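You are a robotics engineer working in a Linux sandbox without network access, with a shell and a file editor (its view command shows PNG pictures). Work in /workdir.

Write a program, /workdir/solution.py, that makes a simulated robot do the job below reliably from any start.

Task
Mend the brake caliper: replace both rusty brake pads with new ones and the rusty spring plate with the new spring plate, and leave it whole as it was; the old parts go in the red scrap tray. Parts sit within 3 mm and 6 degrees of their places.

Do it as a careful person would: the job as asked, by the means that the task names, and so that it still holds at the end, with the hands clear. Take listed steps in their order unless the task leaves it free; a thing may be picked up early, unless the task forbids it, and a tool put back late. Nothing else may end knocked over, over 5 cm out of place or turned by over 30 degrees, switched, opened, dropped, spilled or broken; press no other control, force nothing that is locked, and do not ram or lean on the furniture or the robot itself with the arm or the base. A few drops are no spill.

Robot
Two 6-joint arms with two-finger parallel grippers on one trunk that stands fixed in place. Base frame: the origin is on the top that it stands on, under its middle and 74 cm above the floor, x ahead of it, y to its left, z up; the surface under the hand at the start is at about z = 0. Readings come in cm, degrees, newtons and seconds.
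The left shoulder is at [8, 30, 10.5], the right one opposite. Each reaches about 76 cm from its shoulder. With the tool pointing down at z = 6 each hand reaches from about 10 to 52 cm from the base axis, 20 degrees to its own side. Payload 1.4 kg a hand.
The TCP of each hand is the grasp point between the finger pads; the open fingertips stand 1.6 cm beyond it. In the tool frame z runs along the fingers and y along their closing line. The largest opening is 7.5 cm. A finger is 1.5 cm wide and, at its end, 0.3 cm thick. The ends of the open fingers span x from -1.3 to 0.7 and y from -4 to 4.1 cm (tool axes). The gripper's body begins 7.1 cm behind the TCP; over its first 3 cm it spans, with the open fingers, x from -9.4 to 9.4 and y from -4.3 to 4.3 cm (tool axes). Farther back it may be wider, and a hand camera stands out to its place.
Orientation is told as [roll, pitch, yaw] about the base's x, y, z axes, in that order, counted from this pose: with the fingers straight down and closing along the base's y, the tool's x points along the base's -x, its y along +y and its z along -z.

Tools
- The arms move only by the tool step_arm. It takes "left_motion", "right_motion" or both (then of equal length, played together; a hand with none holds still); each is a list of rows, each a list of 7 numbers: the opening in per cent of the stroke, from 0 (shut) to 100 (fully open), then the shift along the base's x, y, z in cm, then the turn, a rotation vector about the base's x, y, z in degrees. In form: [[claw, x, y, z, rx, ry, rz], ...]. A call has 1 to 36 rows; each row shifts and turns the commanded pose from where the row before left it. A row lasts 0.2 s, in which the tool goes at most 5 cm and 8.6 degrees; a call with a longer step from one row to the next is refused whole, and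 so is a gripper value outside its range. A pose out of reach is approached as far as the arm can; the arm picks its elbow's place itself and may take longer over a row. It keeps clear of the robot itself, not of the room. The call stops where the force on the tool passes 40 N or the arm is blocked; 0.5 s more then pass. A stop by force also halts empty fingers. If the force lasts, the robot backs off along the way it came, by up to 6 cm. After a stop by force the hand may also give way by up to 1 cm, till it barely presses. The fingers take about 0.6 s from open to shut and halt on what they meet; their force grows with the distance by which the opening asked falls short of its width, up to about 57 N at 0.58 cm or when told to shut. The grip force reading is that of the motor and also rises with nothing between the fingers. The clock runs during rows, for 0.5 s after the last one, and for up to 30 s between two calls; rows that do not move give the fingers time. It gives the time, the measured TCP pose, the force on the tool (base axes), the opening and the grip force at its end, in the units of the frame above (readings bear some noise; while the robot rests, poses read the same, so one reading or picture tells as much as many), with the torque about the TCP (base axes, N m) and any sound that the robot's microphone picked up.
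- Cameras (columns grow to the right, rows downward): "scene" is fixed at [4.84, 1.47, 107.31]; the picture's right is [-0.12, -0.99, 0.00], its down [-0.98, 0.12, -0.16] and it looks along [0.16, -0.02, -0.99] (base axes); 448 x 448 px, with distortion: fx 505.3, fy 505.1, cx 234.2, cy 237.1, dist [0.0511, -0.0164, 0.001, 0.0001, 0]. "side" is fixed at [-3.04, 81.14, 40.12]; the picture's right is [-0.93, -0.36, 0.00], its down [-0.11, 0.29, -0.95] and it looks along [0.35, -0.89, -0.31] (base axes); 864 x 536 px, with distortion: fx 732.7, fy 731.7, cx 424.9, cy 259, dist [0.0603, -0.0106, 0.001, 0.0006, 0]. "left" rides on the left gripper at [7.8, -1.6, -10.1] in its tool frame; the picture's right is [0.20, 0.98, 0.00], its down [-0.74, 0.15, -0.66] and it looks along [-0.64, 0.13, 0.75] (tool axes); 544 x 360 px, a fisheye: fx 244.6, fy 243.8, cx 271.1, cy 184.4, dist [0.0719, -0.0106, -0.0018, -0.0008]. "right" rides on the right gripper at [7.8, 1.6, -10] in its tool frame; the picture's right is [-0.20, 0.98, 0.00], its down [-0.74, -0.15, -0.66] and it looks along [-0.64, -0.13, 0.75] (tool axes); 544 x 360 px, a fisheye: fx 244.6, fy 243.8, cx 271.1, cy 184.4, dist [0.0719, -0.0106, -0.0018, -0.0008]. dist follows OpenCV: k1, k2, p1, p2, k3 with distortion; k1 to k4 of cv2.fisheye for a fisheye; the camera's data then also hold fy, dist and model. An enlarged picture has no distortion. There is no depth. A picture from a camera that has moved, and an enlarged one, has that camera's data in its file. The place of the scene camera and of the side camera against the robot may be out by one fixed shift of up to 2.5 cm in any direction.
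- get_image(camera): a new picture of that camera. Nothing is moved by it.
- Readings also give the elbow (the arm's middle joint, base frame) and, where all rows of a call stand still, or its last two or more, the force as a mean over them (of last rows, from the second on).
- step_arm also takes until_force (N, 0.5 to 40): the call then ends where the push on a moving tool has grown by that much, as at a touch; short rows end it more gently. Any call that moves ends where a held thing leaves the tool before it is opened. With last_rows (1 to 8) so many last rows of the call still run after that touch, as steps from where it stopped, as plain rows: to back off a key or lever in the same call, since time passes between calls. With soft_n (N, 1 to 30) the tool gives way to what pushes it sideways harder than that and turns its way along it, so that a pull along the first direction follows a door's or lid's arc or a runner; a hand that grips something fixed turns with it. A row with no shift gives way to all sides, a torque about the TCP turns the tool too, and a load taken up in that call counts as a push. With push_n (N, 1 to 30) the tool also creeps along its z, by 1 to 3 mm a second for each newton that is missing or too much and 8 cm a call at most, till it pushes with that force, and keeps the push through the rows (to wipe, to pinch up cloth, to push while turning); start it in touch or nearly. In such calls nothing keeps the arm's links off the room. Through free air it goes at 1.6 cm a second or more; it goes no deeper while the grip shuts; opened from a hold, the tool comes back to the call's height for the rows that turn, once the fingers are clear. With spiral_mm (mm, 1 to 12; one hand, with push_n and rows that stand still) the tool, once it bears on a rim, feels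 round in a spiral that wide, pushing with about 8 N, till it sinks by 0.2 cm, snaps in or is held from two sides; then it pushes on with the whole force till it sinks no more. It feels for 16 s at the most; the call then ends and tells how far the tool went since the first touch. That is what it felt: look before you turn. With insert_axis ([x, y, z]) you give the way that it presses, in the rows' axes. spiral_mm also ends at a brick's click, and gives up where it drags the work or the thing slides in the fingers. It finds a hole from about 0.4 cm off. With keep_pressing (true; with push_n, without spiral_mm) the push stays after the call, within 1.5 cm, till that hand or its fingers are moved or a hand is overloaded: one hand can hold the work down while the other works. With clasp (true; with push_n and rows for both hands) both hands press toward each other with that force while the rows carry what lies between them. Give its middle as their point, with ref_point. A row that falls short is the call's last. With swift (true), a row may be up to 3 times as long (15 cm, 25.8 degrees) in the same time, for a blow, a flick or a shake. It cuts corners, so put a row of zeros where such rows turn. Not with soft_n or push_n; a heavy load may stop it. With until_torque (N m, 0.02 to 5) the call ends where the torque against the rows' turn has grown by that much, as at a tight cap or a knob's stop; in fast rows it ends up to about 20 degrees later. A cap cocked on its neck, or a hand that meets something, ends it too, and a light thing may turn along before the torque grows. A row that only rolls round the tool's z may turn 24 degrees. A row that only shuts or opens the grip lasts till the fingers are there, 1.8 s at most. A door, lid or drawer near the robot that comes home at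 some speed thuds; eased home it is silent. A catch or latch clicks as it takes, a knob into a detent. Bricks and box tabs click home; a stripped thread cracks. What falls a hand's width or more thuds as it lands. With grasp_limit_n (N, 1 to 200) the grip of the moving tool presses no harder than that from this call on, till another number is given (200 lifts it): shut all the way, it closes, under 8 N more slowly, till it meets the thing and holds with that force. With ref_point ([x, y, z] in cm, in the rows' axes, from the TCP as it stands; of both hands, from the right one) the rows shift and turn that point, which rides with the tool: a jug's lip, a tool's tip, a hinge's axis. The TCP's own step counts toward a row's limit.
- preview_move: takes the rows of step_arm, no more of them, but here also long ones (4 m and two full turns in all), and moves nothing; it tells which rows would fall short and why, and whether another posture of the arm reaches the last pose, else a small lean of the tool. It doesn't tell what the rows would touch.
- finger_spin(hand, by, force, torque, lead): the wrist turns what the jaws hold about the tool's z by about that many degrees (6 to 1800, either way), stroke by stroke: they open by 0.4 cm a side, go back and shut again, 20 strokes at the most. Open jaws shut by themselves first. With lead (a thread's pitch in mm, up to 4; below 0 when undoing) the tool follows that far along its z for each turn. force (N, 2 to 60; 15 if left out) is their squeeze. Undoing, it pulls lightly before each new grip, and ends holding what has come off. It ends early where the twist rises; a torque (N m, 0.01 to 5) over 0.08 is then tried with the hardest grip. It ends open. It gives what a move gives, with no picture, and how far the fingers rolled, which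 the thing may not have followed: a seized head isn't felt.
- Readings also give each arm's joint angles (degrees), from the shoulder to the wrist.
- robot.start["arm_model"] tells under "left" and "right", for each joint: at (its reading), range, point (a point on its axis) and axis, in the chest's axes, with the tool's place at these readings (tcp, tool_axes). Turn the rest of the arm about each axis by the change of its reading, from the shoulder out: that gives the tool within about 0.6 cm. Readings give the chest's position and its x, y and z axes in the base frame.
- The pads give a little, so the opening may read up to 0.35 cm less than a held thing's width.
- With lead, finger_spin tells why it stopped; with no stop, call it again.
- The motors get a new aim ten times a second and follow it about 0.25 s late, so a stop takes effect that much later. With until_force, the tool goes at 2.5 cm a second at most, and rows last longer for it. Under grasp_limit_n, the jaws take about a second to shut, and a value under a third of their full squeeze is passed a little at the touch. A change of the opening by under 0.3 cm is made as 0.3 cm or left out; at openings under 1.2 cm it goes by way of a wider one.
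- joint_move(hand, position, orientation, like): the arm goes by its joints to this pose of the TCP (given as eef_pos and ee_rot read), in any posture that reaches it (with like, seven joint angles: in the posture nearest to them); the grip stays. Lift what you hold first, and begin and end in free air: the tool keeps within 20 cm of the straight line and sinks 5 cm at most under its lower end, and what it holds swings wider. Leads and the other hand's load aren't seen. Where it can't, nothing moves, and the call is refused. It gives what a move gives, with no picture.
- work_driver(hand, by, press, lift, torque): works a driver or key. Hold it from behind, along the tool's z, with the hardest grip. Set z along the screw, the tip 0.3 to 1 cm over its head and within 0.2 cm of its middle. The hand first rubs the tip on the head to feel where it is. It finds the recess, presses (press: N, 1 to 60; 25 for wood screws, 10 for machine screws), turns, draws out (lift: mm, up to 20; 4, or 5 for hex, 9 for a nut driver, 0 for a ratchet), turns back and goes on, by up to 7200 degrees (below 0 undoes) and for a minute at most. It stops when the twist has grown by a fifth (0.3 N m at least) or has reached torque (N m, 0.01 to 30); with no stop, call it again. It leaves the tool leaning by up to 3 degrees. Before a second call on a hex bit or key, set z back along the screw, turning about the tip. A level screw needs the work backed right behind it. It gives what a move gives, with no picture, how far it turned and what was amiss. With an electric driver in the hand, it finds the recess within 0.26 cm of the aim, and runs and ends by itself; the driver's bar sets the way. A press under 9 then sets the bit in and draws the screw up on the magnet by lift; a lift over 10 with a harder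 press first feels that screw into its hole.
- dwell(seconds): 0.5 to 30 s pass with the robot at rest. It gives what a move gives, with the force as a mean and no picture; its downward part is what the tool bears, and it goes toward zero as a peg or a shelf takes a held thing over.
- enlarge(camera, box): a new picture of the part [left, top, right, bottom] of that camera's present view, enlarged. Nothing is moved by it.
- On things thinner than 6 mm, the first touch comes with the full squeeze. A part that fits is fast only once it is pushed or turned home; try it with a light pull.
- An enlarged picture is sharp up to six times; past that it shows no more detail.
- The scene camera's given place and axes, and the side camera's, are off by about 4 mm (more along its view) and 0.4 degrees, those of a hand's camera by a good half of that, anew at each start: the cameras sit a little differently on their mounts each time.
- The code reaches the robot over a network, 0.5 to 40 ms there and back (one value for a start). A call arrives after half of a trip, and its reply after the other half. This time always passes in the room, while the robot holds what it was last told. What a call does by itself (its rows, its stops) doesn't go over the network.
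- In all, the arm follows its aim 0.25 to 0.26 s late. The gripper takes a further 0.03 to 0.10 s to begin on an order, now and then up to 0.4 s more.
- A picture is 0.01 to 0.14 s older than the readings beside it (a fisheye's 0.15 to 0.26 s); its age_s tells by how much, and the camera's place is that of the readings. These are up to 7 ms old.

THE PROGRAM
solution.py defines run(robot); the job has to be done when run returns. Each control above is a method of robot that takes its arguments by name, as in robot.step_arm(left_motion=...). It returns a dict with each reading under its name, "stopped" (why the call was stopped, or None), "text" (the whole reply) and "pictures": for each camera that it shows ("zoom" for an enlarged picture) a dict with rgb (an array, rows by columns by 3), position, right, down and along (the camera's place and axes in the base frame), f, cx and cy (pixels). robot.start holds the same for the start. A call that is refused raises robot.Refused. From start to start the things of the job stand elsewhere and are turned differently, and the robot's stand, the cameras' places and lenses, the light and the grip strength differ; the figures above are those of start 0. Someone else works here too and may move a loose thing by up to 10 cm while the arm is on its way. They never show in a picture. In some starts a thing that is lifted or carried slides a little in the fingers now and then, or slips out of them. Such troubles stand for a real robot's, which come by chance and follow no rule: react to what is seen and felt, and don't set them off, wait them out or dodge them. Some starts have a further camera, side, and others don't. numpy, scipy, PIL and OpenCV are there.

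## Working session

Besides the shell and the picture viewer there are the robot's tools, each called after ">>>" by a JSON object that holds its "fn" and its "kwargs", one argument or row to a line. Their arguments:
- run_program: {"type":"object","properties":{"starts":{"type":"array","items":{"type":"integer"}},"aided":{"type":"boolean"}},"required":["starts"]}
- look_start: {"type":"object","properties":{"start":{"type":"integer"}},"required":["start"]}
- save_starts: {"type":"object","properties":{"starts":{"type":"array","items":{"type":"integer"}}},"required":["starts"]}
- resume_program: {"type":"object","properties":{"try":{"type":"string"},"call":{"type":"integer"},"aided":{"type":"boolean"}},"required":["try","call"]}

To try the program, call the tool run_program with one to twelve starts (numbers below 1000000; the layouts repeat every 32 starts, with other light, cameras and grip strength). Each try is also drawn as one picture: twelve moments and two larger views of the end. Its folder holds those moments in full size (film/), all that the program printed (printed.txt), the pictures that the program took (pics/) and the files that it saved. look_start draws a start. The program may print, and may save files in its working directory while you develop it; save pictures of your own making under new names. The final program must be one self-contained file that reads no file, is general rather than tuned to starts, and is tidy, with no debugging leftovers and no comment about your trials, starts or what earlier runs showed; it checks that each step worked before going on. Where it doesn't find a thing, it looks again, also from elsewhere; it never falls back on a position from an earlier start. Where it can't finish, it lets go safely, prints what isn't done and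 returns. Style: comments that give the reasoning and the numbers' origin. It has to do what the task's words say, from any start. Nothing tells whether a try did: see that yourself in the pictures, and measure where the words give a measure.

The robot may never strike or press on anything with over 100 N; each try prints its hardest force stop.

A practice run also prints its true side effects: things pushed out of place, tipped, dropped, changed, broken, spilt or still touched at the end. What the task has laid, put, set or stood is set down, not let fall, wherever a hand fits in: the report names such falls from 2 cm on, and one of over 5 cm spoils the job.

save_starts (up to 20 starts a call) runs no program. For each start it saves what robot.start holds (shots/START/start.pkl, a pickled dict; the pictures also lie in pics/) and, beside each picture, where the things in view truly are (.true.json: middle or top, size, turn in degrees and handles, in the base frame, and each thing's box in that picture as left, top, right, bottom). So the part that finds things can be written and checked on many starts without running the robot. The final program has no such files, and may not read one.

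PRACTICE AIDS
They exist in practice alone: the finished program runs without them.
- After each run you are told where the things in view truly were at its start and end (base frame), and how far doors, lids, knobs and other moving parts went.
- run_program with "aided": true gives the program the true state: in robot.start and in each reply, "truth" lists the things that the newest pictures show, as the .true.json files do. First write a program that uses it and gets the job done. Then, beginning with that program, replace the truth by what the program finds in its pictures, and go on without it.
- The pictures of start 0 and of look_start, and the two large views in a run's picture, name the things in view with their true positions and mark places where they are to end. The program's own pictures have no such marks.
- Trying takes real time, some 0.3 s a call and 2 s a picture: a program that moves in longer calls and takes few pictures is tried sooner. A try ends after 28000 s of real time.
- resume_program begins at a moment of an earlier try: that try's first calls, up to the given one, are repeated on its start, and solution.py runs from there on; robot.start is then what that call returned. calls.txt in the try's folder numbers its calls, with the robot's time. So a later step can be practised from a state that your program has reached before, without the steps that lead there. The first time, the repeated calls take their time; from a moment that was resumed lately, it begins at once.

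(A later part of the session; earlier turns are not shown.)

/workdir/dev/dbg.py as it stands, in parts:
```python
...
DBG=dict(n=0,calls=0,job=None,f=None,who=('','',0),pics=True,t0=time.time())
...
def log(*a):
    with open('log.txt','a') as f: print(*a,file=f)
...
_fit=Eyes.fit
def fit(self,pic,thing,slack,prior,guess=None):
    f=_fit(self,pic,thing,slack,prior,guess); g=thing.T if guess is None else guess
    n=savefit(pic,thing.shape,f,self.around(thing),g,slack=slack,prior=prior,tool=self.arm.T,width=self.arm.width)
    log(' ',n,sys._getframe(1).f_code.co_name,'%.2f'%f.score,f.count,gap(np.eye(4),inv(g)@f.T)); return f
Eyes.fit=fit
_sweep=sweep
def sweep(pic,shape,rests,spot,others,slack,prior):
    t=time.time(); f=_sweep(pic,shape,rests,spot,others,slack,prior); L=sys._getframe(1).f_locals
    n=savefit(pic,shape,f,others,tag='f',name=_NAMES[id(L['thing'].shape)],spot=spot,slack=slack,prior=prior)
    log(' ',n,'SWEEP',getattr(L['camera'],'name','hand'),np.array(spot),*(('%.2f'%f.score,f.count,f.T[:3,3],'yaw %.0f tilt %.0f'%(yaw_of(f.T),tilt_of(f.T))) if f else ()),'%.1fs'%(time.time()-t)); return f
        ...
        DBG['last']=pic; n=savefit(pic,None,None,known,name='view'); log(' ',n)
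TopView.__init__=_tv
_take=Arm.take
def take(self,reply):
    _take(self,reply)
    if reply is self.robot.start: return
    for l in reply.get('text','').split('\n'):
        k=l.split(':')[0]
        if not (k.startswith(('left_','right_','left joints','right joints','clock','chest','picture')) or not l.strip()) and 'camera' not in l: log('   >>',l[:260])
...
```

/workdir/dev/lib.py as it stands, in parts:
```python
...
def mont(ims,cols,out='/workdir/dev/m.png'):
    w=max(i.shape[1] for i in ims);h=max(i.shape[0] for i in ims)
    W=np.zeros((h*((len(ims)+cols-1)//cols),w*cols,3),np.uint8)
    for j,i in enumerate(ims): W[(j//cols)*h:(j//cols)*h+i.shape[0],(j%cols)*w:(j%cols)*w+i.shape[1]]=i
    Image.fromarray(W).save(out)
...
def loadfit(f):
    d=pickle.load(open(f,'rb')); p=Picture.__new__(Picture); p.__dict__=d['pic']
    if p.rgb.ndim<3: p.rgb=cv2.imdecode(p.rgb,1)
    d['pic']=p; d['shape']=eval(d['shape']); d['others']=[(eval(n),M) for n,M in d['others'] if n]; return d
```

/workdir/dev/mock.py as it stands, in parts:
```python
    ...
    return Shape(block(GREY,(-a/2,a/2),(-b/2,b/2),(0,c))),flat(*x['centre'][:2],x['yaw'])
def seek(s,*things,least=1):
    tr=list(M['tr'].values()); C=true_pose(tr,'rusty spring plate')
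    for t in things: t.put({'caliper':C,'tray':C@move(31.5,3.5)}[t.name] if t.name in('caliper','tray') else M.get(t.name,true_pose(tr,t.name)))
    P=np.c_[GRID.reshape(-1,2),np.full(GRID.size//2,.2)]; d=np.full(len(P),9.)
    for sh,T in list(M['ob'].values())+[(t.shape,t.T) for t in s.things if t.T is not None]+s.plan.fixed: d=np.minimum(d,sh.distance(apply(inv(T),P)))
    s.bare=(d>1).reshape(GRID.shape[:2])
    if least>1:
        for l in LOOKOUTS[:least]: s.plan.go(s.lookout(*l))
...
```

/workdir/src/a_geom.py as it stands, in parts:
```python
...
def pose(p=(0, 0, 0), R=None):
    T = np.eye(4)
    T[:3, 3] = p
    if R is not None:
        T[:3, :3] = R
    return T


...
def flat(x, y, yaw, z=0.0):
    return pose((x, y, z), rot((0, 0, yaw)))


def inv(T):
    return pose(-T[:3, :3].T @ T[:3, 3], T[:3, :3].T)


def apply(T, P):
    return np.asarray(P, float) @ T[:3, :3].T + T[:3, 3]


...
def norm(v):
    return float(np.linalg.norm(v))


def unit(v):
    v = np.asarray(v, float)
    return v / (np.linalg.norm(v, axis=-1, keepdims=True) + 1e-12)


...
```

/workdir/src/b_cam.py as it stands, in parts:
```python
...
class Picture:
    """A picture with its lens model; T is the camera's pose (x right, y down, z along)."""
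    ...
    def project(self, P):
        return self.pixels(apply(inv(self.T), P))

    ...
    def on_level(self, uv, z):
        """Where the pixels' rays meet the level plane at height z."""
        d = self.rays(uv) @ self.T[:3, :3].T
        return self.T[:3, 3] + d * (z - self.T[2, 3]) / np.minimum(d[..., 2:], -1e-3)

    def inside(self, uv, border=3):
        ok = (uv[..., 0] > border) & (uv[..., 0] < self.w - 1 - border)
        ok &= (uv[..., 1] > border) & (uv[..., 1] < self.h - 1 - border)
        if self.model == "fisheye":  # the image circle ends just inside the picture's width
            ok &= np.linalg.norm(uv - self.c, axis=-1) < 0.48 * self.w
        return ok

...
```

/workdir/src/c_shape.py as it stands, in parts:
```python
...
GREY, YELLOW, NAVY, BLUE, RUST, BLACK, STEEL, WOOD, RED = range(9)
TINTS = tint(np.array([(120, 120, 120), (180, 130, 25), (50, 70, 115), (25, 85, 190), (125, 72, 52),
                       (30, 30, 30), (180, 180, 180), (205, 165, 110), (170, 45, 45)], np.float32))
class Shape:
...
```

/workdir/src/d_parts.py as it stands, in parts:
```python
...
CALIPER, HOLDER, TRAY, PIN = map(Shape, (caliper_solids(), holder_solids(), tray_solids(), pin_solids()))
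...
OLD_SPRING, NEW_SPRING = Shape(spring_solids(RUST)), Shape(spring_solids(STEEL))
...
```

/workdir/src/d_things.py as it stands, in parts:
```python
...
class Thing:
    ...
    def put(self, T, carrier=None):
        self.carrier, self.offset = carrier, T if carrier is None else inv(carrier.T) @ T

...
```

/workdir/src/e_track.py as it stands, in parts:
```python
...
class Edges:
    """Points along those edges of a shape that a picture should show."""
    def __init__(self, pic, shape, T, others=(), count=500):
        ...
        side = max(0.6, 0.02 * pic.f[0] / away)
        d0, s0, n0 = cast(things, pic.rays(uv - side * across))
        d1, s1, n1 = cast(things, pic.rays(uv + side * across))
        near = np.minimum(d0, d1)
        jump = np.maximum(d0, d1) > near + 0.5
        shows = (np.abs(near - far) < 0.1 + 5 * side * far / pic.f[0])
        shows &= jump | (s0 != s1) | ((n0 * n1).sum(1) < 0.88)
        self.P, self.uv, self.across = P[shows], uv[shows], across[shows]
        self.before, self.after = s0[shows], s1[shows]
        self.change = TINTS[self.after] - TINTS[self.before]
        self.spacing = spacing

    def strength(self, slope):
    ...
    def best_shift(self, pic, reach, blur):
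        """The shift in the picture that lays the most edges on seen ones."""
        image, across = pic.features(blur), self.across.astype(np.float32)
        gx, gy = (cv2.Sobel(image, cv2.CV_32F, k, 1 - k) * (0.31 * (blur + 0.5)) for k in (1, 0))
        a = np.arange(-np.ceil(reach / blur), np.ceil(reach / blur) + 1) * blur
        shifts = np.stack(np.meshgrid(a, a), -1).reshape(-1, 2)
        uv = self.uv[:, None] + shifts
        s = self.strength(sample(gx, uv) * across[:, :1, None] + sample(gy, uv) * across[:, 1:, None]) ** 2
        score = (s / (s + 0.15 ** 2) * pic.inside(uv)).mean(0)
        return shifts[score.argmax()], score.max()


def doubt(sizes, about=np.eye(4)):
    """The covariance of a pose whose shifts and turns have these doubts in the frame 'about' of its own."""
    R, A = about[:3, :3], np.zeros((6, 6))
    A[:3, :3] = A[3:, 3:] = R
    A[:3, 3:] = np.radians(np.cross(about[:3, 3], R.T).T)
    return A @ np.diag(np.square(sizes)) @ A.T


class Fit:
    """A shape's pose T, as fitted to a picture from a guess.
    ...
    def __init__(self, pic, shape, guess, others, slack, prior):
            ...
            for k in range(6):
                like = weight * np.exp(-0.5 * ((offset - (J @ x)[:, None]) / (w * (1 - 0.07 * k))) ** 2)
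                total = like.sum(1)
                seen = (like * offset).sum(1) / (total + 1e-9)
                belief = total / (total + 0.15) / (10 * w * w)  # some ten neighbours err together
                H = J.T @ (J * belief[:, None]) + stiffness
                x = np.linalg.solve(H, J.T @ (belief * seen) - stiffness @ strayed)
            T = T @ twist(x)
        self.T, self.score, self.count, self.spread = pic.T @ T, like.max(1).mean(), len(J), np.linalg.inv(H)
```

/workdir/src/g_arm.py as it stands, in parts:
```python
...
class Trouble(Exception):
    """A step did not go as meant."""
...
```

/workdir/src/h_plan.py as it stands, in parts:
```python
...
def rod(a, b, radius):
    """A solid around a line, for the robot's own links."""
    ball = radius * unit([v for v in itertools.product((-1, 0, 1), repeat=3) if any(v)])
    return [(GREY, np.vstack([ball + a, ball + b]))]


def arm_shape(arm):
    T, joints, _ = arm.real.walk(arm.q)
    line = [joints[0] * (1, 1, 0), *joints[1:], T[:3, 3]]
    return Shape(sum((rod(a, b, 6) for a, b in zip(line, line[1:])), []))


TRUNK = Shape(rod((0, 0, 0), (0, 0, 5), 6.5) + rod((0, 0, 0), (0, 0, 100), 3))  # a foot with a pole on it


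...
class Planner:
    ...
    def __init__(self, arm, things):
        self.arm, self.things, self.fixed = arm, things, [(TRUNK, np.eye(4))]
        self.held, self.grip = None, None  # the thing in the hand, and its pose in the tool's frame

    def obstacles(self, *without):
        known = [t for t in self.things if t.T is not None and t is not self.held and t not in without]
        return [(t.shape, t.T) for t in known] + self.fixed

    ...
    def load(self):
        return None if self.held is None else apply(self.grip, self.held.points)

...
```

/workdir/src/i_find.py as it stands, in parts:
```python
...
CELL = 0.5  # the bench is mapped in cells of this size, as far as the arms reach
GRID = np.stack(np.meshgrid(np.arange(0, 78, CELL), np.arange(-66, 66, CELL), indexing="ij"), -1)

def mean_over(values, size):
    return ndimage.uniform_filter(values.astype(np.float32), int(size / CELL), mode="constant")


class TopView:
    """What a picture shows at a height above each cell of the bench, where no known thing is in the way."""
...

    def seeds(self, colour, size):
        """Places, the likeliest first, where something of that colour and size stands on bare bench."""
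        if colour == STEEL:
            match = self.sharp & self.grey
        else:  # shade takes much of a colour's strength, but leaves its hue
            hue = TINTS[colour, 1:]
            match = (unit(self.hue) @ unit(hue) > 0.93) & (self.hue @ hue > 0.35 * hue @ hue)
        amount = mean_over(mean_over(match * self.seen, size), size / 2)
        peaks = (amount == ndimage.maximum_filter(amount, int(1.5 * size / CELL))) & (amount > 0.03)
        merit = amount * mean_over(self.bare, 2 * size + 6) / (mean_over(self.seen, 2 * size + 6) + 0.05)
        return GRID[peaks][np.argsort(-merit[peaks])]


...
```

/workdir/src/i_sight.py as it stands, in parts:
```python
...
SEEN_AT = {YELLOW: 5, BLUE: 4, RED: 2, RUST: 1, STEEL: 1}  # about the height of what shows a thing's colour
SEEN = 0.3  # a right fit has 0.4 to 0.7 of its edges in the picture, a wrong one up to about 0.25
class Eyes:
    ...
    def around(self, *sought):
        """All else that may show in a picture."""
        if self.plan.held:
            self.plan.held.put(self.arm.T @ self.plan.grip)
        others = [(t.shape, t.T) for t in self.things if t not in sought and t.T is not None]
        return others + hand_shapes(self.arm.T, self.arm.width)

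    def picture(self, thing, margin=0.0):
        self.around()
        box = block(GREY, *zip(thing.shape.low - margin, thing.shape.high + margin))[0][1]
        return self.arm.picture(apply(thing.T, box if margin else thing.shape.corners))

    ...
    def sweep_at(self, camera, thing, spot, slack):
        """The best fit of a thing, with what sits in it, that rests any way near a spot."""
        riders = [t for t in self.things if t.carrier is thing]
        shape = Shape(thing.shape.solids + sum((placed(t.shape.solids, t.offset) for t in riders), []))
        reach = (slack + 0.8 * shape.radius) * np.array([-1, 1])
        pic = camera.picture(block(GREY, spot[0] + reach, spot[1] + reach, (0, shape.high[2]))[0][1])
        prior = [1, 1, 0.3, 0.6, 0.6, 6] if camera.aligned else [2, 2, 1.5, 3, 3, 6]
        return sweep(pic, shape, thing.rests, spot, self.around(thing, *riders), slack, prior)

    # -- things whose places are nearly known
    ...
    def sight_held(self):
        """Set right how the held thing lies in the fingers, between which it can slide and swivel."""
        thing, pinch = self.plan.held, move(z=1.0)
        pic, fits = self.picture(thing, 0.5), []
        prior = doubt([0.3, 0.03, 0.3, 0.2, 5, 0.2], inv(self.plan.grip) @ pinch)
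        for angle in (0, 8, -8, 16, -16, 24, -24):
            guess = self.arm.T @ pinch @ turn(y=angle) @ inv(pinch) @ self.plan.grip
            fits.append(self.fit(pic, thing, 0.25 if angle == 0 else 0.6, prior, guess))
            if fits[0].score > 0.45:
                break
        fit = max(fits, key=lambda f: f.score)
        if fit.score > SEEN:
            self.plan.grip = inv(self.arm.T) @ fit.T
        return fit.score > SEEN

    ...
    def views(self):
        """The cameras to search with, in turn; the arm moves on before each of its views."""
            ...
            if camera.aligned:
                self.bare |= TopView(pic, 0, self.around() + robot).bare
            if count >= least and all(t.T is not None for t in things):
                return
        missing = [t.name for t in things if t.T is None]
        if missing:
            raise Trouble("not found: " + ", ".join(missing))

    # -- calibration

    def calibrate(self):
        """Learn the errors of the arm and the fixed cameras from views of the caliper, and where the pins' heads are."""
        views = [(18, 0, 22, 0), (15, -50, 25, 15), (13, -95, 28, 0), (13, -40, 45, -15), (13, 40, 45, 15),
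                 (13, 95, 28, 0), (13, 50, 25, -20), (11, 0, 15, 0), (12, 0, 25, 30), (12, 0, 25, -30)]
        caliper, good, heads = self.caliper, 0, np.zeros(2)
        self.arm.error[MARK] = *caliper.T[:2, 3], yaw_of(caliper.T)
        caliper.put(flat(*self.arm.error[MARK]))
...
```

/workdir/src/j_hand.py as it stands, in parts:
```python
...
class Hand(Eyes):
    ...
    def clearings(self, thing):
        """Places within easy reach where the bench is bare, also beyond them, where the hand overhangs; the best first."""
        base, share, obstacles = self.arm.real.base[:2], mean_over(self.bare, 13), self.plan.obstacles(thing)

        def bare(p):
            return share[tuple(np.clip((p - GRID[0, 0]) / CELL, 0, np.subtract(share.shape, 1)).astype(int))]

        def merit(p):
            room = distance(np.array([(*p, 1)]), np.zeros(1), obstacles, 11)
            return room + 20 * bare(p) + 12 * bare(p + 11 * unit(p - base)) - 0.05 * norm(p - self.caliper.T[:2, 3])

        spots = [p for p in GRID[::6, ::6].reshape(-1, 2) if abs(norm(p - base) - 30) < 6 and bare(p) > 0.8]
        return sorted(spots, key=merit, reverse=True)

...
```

View /workdir/dev/m.png

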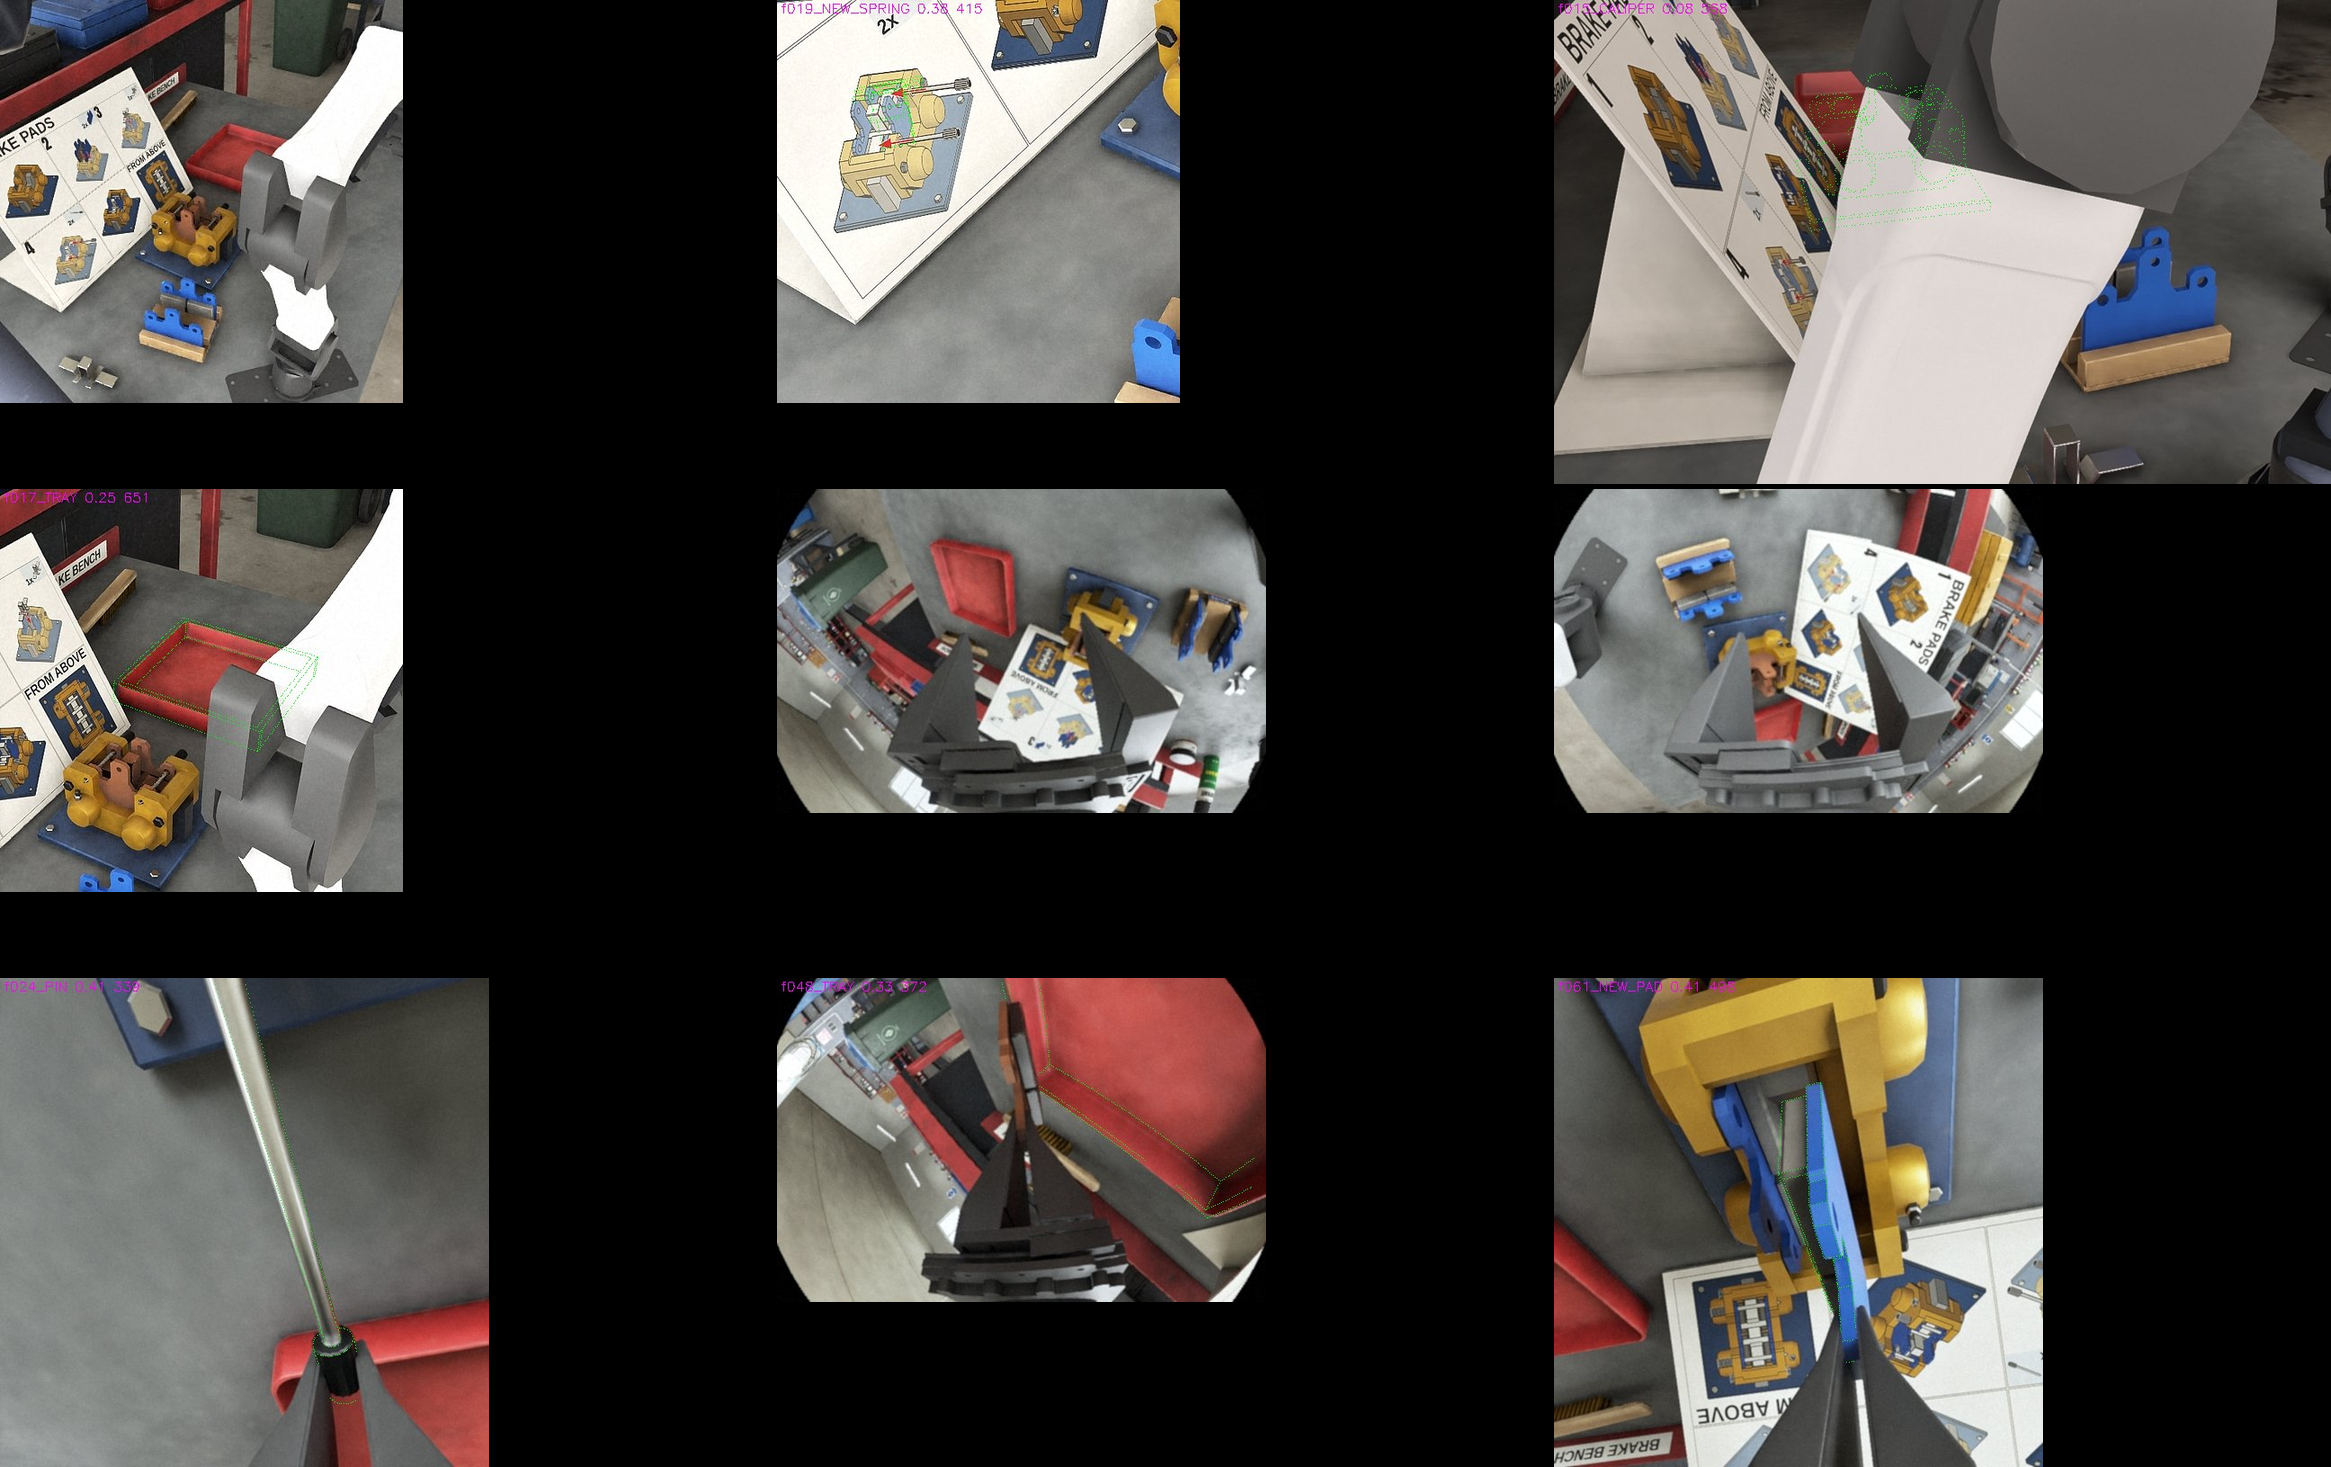

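```bash
cd /workdir && cat >> dev/lib.py <<'E'
def loadview(f):
    d=pickle.load(open(f,'rb')); p=Picture.__new__(Picture); p.__dict__=d['pic']; p.rgb=cv2.imdecode(p.rgb,1); return p,[(eval(n),M) for n,M in d['others'] if n]
E
python3 - <<'E'
exec(open('/workdir/dev/lib.py').read())
p,known=loadview('runs/023_start41/f078_view.pkl')
tv=TopView(p,1,known+[(TRUNK,np.eye(4))]); print(tv.seeds(STEEL,1.1*NEW_SPRING.radius)[:6])
im=np.zeros(GRID.shape[:2]+(3,),np.uint8); im[tv.seen]=(80,80,80); im[tv.bare]=(0,160,0); im[tv.seen&tv.sharp&tv.grey]=(255,255,255)
a=cv2.resize(im[::-1,::-1],None,fx=3,fy=3,interpolation=0)
ims=[a]+[np.array(Image.open(f)) for f in glob.glob('runs/023_start41/f021*.jpg')+glob.glob('runs/023_start41/f044*.jpg')+glob.glob('runs/023_start37/f0*TRAY.jpg')[:3]]
mont(ims,3)
E
grep -n TRAY runs/023_start37/log.txt | cut -c1-150
```

```text
[[ 43.  -43.5]
 [  9.  -31. ]
 [ 35.5  -2. ]
 [ 48.5 -59.5]
 [ 22.5 -39.5]
 [ 13.5  -3.5]]
34:  f017_TRAY SWEEP scene [72.5 57.5] 0.21 433 [77.08 53.69 -0.11] yaw -32 tilt 0 13.7s
35:  f018_TRAY SWEEP scene [73.  57.5] 0.22 453 [76.87 53.47 -0.02] yaw 148 tilt 0 12.4s
36:  f019_TRAY SWEEP scene [73.5 57.5] 0.23 455 [75.88 51.83 -0.07] yaw 148 tilt 0 12.5s
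42:  f025_TRAY SWEEP side [ 35. -27.] 0.32 750 [ 34.38 -25.45  -0.13] yaw -90 tilt 0 12.6s
43:  f026_TRAY SWEEP side [ 67.5 -58.5] 0.14 586 [ 58.18 -57.9    0.09] yaw 94 tilt 0 13.2s
49:  f031_TRAY SWEEP hand [ 30.5 -27. ] 0.47 178 [ 33.43 -24.02  -0.06] yaw 179 tilt 0 3.6s
134:  f049_TRAY sight 0.15 559 [-0.18  1.32  0.33 -0.63  0.27 -2.04]
138:  f051_TRAY SWEEP scene [72.5 57.5] 0.22 449 [75.77 51.75 -0.05] yaw -32 tilt 0 12.0s
139:  f052_TRAY SWEEP scene [73.  57.5] 0.20 440 [76.89 53.65 -0.09] yaw -31 tilt 0 12.2s
140:  f053_TRAY SWEEP scene [73.5 57.5] 0.21 458 [75.84 51.86 -0.07] yaw 148 tilt 0 12.1s
142:  f055_TRAY SWEEP side [ 35. -27.] 0.33 746 [ 34.39 -25.47  -0.14] yaw -90 tilt 0 13.0s
143:  f056_TRAY SWEEP side [ 67.5 -58.5] 0.13 589 [ 58.23 -57.92   0.07] yaw 94 tilt 0 13.8s
146:  f058_TRAY SWEEP hand [ 31.  -27.5] 0.48 157 [ 34.71 -25.04   0.05] yaw 91 tilt 0 3.3s
153:  f059_TRAY sight 0.46 762 [-0.26  0.45  0.01  0.33  0.71 -1.33]
181:  f063_TRAY sight 0.37 316 [ 0.23  0.45  0.08 -0.01 -0.14 -0.72]
208:  f067_TRAY sight 0.46 458 [ 0.02 -0.54 -0.11  0.5   0.01  0.71]
```

View /workdir/dev/m.png

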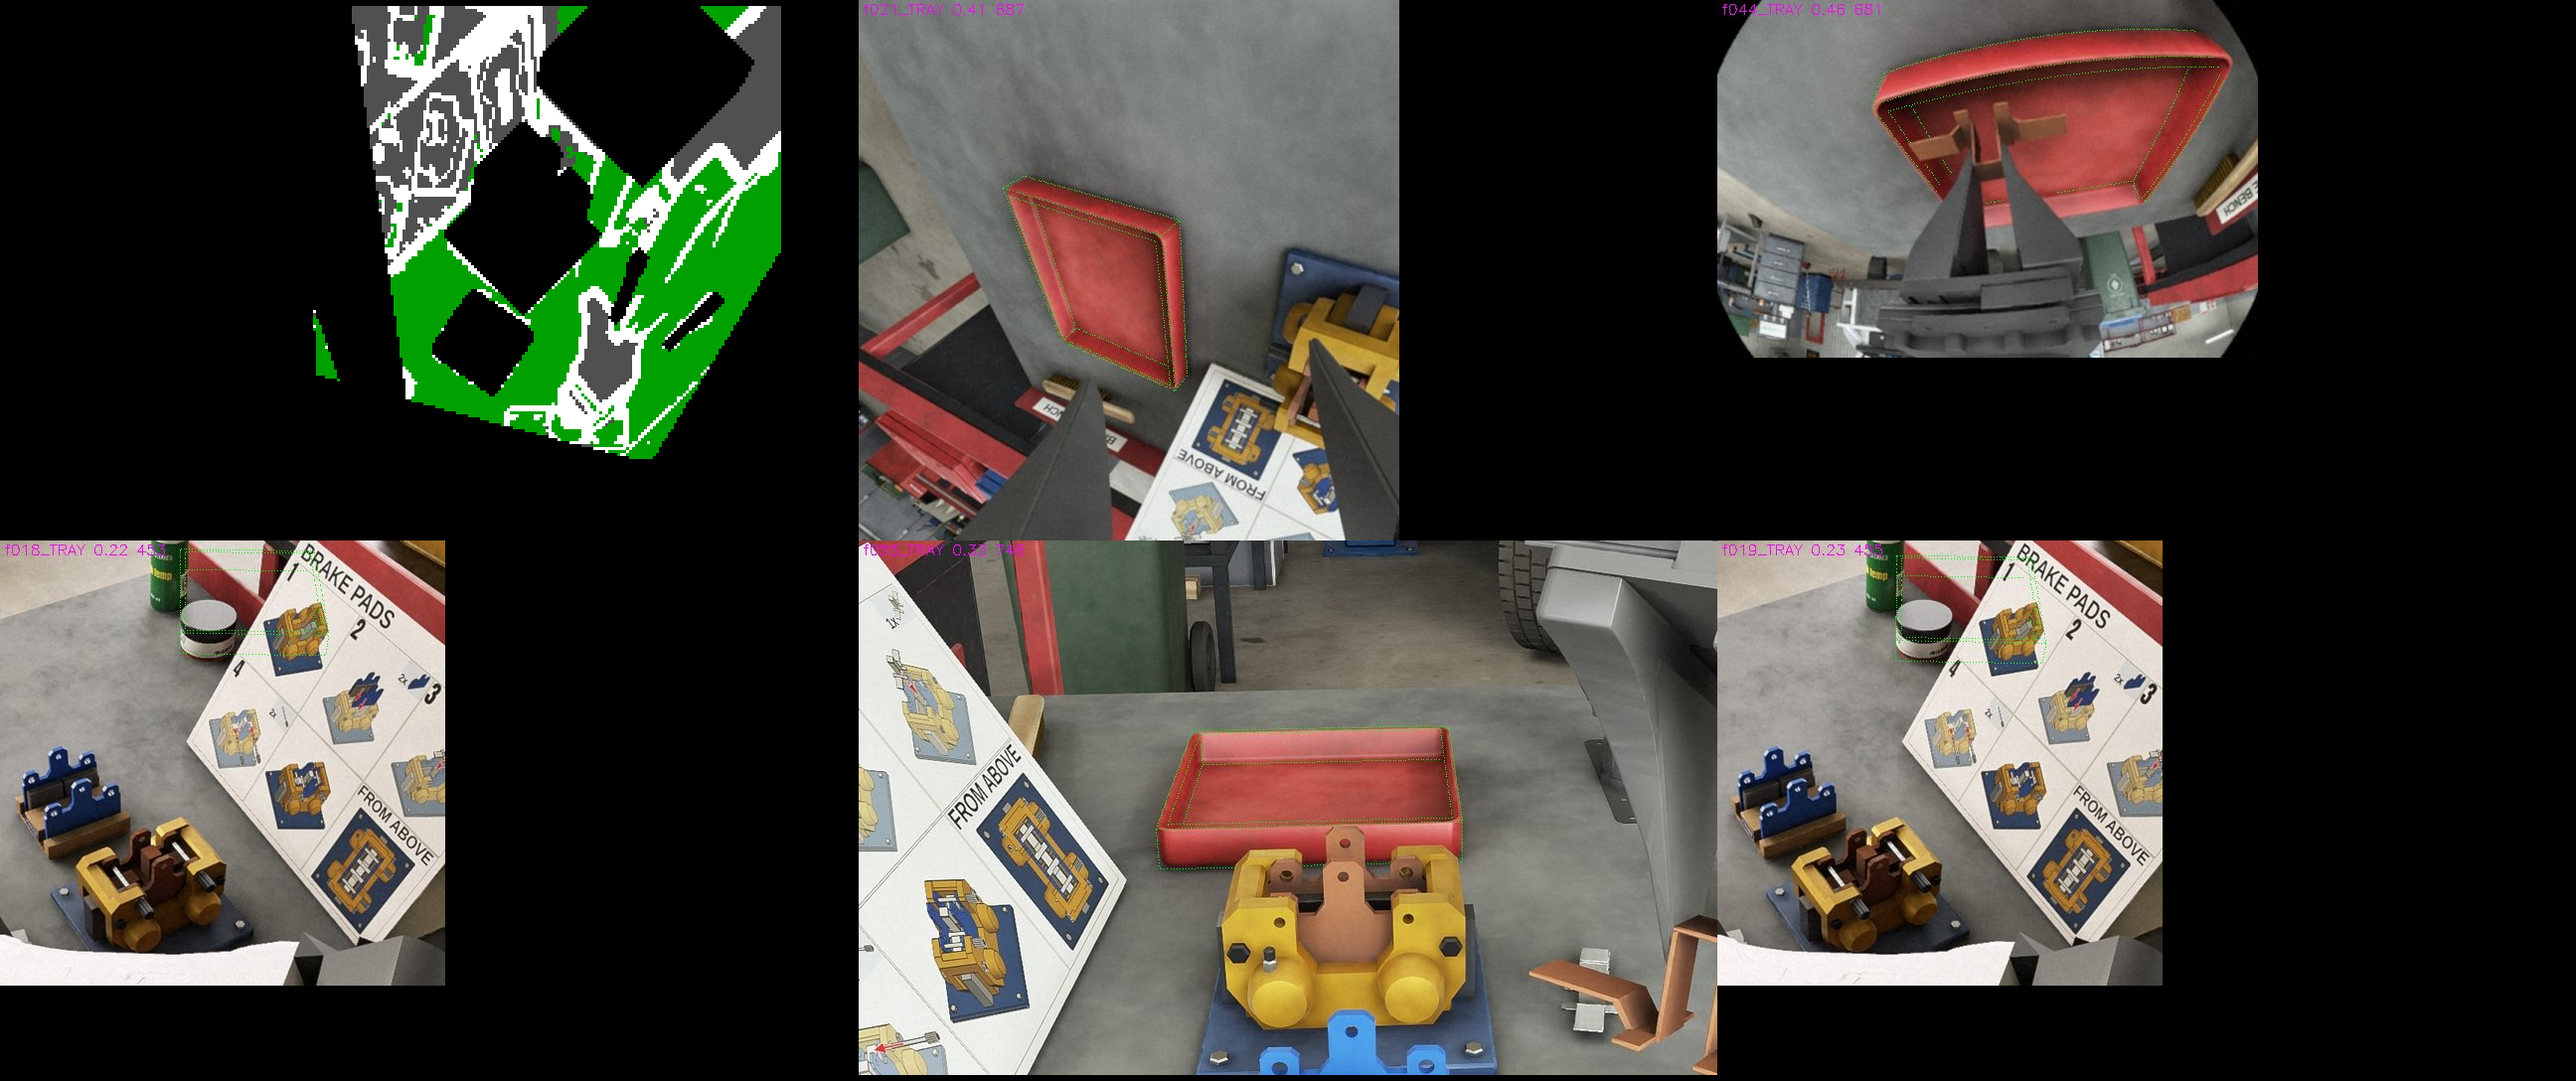

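```bash
cd /workdir && python3 - <<'E'
s=open('src/e_track.py').read()
s=s.replace('''        self.before, self.after = s0[shows], s1[shows]
        self.change = TINTS[self.after] - TINTS[self.before]
        self.spacing = spacing
''','''        self.change, self.spacing = TINTS[s1[shows]] - TINTS[s0[shows]], spacing
        self.worth = np.where(s0 != s1, 1.0, 0.35)[shows]  # within one material, the light decides whether an edge shows
''')
s=s.replace('''        score = (s / (s + 0.15 ** 2) * pic.inside(uv)).mean(0)
''','''        score = np.average(s / (s + 0.15 ** 2) * pic.inside(uv), 0, self.worth)
''')
s=s.replace('''        self.T, self.score, self.count, self.spread = pic.T @ T, like.max(1).mean(), len(J), np.linalg.inv(H)
''','''        self.T, self.count, self.spread = pic.T @ T, len(J), np.linalg.inv(H)
        self.score = np.average(like.max(1), weights=edges.worth)
''')
open('src/e_track.py','w').write(s)
E
grep -n "before\|after" src/e_track.py; cat > dev/t5.py <<'E'
exec(open('/workdir/dev/lib.py').read())
import re
for d in sys.argv[1:]:
    L={m[1]:(m[2],m[3]) for l in open(d+'/log.txt') if (m:=re.match(r'\s+(f\d+_\w+) (\w+) (?:\w+ \[.*?\] )?(\d\.\d\d) ',l))}
    out=collections.defaultdict(list)
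    for n,(who,old) in L.items():
        x=loadfit(f'{d}/{n}.pkl')
        if x['T'] is None: continue
        f=Fit(x['pic'],x['shape'],x['T'],x['others'],0.03,doubt([.01]*6))
        out[n[5:],who].append(f'{old[1:]}>{f.score:.2f}'.replace('>0','>'))
    for k,v in sorted(out.items()): print(*k,' '.join(v))
E
python3 dev/t5.py runs/023_start41 runs/023_start37
```

```text
CALIPER SWEEP .56>.42 .45>.36 .55>.40 .08>.07
CALIPER sight_caliper .44>.42 .46>.43 .47>.48 .38>.33 .51>.44 .49>.43 .43>.37 .46>.41 .43>.38 .40>.33 .49>.46 .49>.48 .48>.45 .52>.47 .47>.43 .49>.44 .51>.46
HOLDER SWEEP .64>.45
NEW_PAD sight .51>.51 .50>.43
NEW_PAD sight_held .45>.44 .41>.33 .39>.39 .41>.34 .23>.21 .25>.18 .19>.18 .16>.12
NEW_PAD sight_lodged .52>.51 .40>.35 .43>.40 .22>.21 .15>.14 .20>.19 .20>.20 .23>.17 .21>.16
NEW_SPRING SWEEP .38>.40 .27>.26 .37>.39 .22>.23 .36>.38 .26>.25 .36>.38 .20>.18 .37>.38
NEW_SPRING sight .17>.16 .16>.14 .17>.19 .17>.20
OLD_PAD sight .57>.60 .53>.45
OLD_PAD sight_held .65>.62 .46>.38
OLD_SPRING sight .58>.52
OLD_SPRING sight_held .52>.52
PIN sight .47>.46 .63>.63
PIN sight_held .41>.38 .49>.49 .39>.40 .17>.17 .40>.41 .19>.18 .18>.18 .46>.47 .41>.40 .45>.44 .39>.41 .39>.36 .18>.16 .20>.20 .18>.15 .59>.57
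TRAY SWEEP .25>.21 .41>.47
TRAY sight .46>.58 .33>.43 .46>.54
CALIPER SWEEP .48>.39 .52>.43 .49>.39 .49>.40
CALIPER sight_caliper .52>.48 .50>.48 .55>.50 .49>.42 .52>.45 .56>.52 .50>.45 .53>.47 .48>.43 .49>.40 .48>.44 .57>.56 .53>.52 .55>.52 .51>.48 .55>.51 .56>.54 .52>.56 .54>.55 .51>.56
HOLDER SWEEP .59>.39
NEW_PAD sight .55>.55 .54>.53 .58>.58 .62>.59 .54>.52 .56>.55
NEW_PAD sight_held .51>.47 .56>.50 .55>.52 .56>.57
NEW_PAD sight_lodged .60>.57 .63>.64
NEW_SPRING SWEEP .14>.13 .31>.30 .20>.16 .34>.28 .21>.23 .21>.23 .66>.69
NEW_SPRING sight .58>.62
NEW_SPRING sight_held .56>.53
NEW_SPRING sight_lodged .74>.76
OLD_PAD sight .64>.66 .58>.48
OLD_PAD sight_held .59>.47 .61>.52
OLD_SPRING sight .56>.53
OLD_SPRING sight_held .54>.52
PIN sight .52>.51 .54>.52 .58>.58 .64>.64
PIN sight_held .46>.45 .28>.28 .54>.54 .28>.28 .15>.15 .28>.28 .15>.15 .15>.16 .55>.55 .54>.54
PIN sight_lodged .60>.60 .60>.58
TRAY SWEEP .21>.19 .22>.20 .23>.20 .32>.38 .14>.09 .47>.48 .22>.20 .20>.18 .21>.19 .33>.39 .13>.09 .48>.55
TRAY sight .15>.15 .46>.51 .37>.51 .46>.52
```

```bash
cd /workdir && python3 - <<'E'
s=open('src/e_track.py').read()
s=s.replace('''        self.worth = np.where(s0 != s1, 1.0, 0.35)[shows]  # within one material, the light decides whether an edge shows
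''','''        self.worth = np.where((s0 == RED) & (s1 == RED), 0.3, 1.0)[shows]  # the tray's inner edges are round and faint
''')
open('src/e_track.py','w').write(s)

s=open('src/h_plan.py').read()
s=s.replace('''TRUNK = Shape(rod((0, 0, 0), (0, 0, 5), 6.5) + rod((0, 0, 0), (0, 0, 100), 3))  # a foot with a pole on it
''','''FOOT, POLE = Shape(rod((0, 0, 0), (0, 0, 5), 6.5)), Shape(rod((0, 0, 0), (0, 0, 100), 3))  # the trunk
''')
s=s.replace("self.arm, self.things, self.fixed = arm, things, [(TRUNK, np.eye(4))]","self.arm, self.things, self.fixed = arm, things, [(FOOT, np.eye(4))]")
s=s.replace("return [(t.shape, t.T) for t in known] + self.fixed","return [(t.shape, t.T) for t in known] + self.fixed + [(POLE, np.eye(4))]")
open('src/h_plan.py','w').write(s)

s=open('src/i_find.py').read()
a=s.index("    def seeds"); 
s=s[:a]+'''    def bareness(self, size):
        """The share of bare bench in what is seen of a square around each cell."""
        return mean_over(self.bare, size) / (mean_over(self.seen, size) + 0.02)

    def seeds(self, colour, size):
        """Places, the likeliest first, where something of that colour and size stands on bare bench."""
        if colour == STEEL:
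            match = self.sharp & self.grey
        else:  # shade takes much of a colour's strength, but leaves its hue
            hue = TINTS[colour, 1:]
            match = (unit(self.hue) @ unit(hue) > 0.93) & (self.hue @ hue > 0.35 * hue @ hue)
        amount, share = mean_over(mean_over(match * self.seen, size), size / 2), self.bareness(2 * size + 6)
        peaks = (amount == ndimage.maximum_filter(amount, int(1.5 * size / CELL))) & (amount > 0.03) & (share > 0.15)
        spots = GRID[peaks][np.argsort(-(amount * share ** 2)[peaks])]
        return [p for k, p in enumerate(spots) if k == 0 or cdist([p], spots[:k]).min() > size / 2]


def sweep(pic, shape, rests, turns, spot, others, slack, prior):
    """The best fit of a shape that rests in one of these poses, turned by up to 'turns', within 'slack' of a spot."""
    to_camera, options = inv(pic.T), []
    hiding = [(s, to_camera @ T) for s, T in others]
    for rest in rests:
        middle = np.r_[spot, apply(rest, shape.middle)[2]]
        scale = pic.f[0] / norm(middle - pic.T[:3, 3])
        for yaw in np.arange(0, turns, 60 / shape.radius):  # a step moves the shape's rim by a centimetre
            T = flat(*spot, yaw) @ rest
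            edges = Edges(pic, shape, to_camera @ T, hiding, 120)
            if len(edges.P) > 25:
                shift, score = edges.best_shift(pic, slack * scale, round(max(1.0, 0.2 * scale), 1))
                moved = pic.on_level(pic.project(middle) + shift, middle[2]) - middle
                options.append((-score, len(options), pose(moved) @ T))
    fits = [Fit(pic, shape, T, others, 0.5, doubt(prior, inv(T) @ pose(apply(T, shape.middle))))
            for _, _, T in sorted(options)[:5]]
    return max(fits, key=lambda fit: fit.score, default=None)


'''
s=s.replace('''def mean_over(values''','''def cell_of(p):
    return tuple(np.clip((p[:2] - GRID[0, 0]) / CELL, 0, np.subtract(GRID.shape[:2], 1)).astype(int))


def mean_over(values''')
open('src/i_find.py','w').write(s)

s=open('src/j_hand.py').read()
s=s.replace('''        def bare(p):
            return share[tuple(np.clip((p - GRID[0, 0]) / CELL, 0, np.subtract(share.shape, 1)).astype(int))]

''','')
s=s.replace("20 * bare(p) + 12 * bare(p + 11 * unit(p - base))","20 * share[cell_of(p)] + 12 * share[cell_of(p + 11 * unit(p - base))]")
s=s.replace("and bare(p) > 0.8]","and share[cell_of(p)] > 0.8]")
open('src/j_hand.py','w').write(s)

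s=open('src/i_sight.py').read()
s=s.replace('''        return sweep(pic, shape, thing.rests, spot, self.around(thing, *riders), slack, prior)
''','''        turns = 180 if len(thing.twins) > 1 and len(thing.rests) == 1 and not riders else 360
        return sweep(pic, shape, thing.rests, turns, spot, self.around(thing, *riders) + self.own(camera), slack, prior)
''')
s=s.replace('''    def picture(self, thing, margin=0.0):''','''    def own(self, camera):
        """What of the robot may show to a camera."""
        return self.plan.fixed + ([] if camera is self.arm else [(arm_shape(self.arm), np.eye(4))])

    def picture(self, thing, margin=0.0):''')
a=s.index("    def seek"); b=s.index("    # -- calibration")
s=s[:a]+'''    def spot(self, camera, pic, thing):
        """Find a thing in a wide picture. It must stand on bare bench, as the leaflet has drawings that look like it."""
        size = 1.1 * thing.shape.radius
        for seed in TopView(pic, SEEN_AT[thing.colour], self.around() + self.own(camera)).seeds(thing.colour, size)[:3]:
            fit = self.sweep_at(camera, thing, seed, 2 + 0.45 * size)
            if fit and fit.score > SEEN + 0.05 and fit.count > 250:
                thing.put(fit.T)
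                if TopView(pic, 0, self.around() + self.own(camera)).bareness(2 * size + 2)[cell_of(thing.middle())] > 0.4:
                    return
                thing.put(None)

    def seek(self, *things, least=1):
        """Find things on the bench, in view after view, and note on the way where the bench is bare."""
        for thing in things:
            thing.put(None)
        for count, camera in enumerate(self.views(), 1):
            pic = camera.picture()
            for thing in things:
                if thing.T is None:
                    self.spot(camera, pic, thing)
            if camera.aligned:
                self.bare |= TopView(pic, 0, self.around() + self.own(camera)).bare
            if count >= least and all(t.T is not None for t in things):
                return
        missing = [t.name for t in things if t.T is None]
        if missing:
            raise Trouble("not found: " + ", ".join(missing))

'''+s[b:]
s=s.replace('''            if fits[0].score > 0.45:
                break
        fit = max(fits, key=lambda f: f.score)
        if fit.score > SEEN:
            self.plan.grip''','''            if fits[0].score > 0.55:
                break
        fit = max(fits, key=lambda f: f.score)
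        if fit.score > SEEN:
            self.plan.grip''')
open('src/i_sight.py','w').write(s)

s=open('dev/dbg.py').read()
s=s.replace("def sweep(pic,shape,rests,spot,others,slack,prior):","def sweep(pic,shape,rests,turns,spot,others,slack,prior):").replace("_sweep(pic,shape,rests,spot,","_sweep(pic,shape,rests,turns,spot,")
s=s.replace("""    f=_fit(self,pic,thing,slack,prior,guess); g=thing.T if guess is None else guess
""","""    f=_fit(self,pic,thing,slack,prior,guess); g=thing.T if guess is None else guess
    if pic is DBG.get('lastfit') and f.score<=DBG['best']+.005: return f
    DBG['lastfit'],DBG['best']=pic,f.score
""")
s=s.replace("""TopView.__init__=_tv""","""TopView.__init__=_tv
_bn=TopView.bareness
def _bareness(self,size):
    r=_bn(self,size); L=sys._getframe(1).f_locals
    if 'fit' in L: log('     bareness %.2f'%r[cell_of(L['thing'].middle())])
    return r
TopView.bareness=_bareness""")
open('dev/dbg.py','w').write(s)
E
export OMP_NUM_THREADS=1; python3 dev/mock.py 9 && dev/mk.sh src/*.py dev/dbg.py; df -h /workdir | tail -1; du -sh runs
```

```text
9 4s 250 994 ['pin[33, -43]', 'pin[23, -54]', 'begin near leaflet 0.0']
/dev/vda        252G  2.8G   79G   4% /
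1.2G	runs
```

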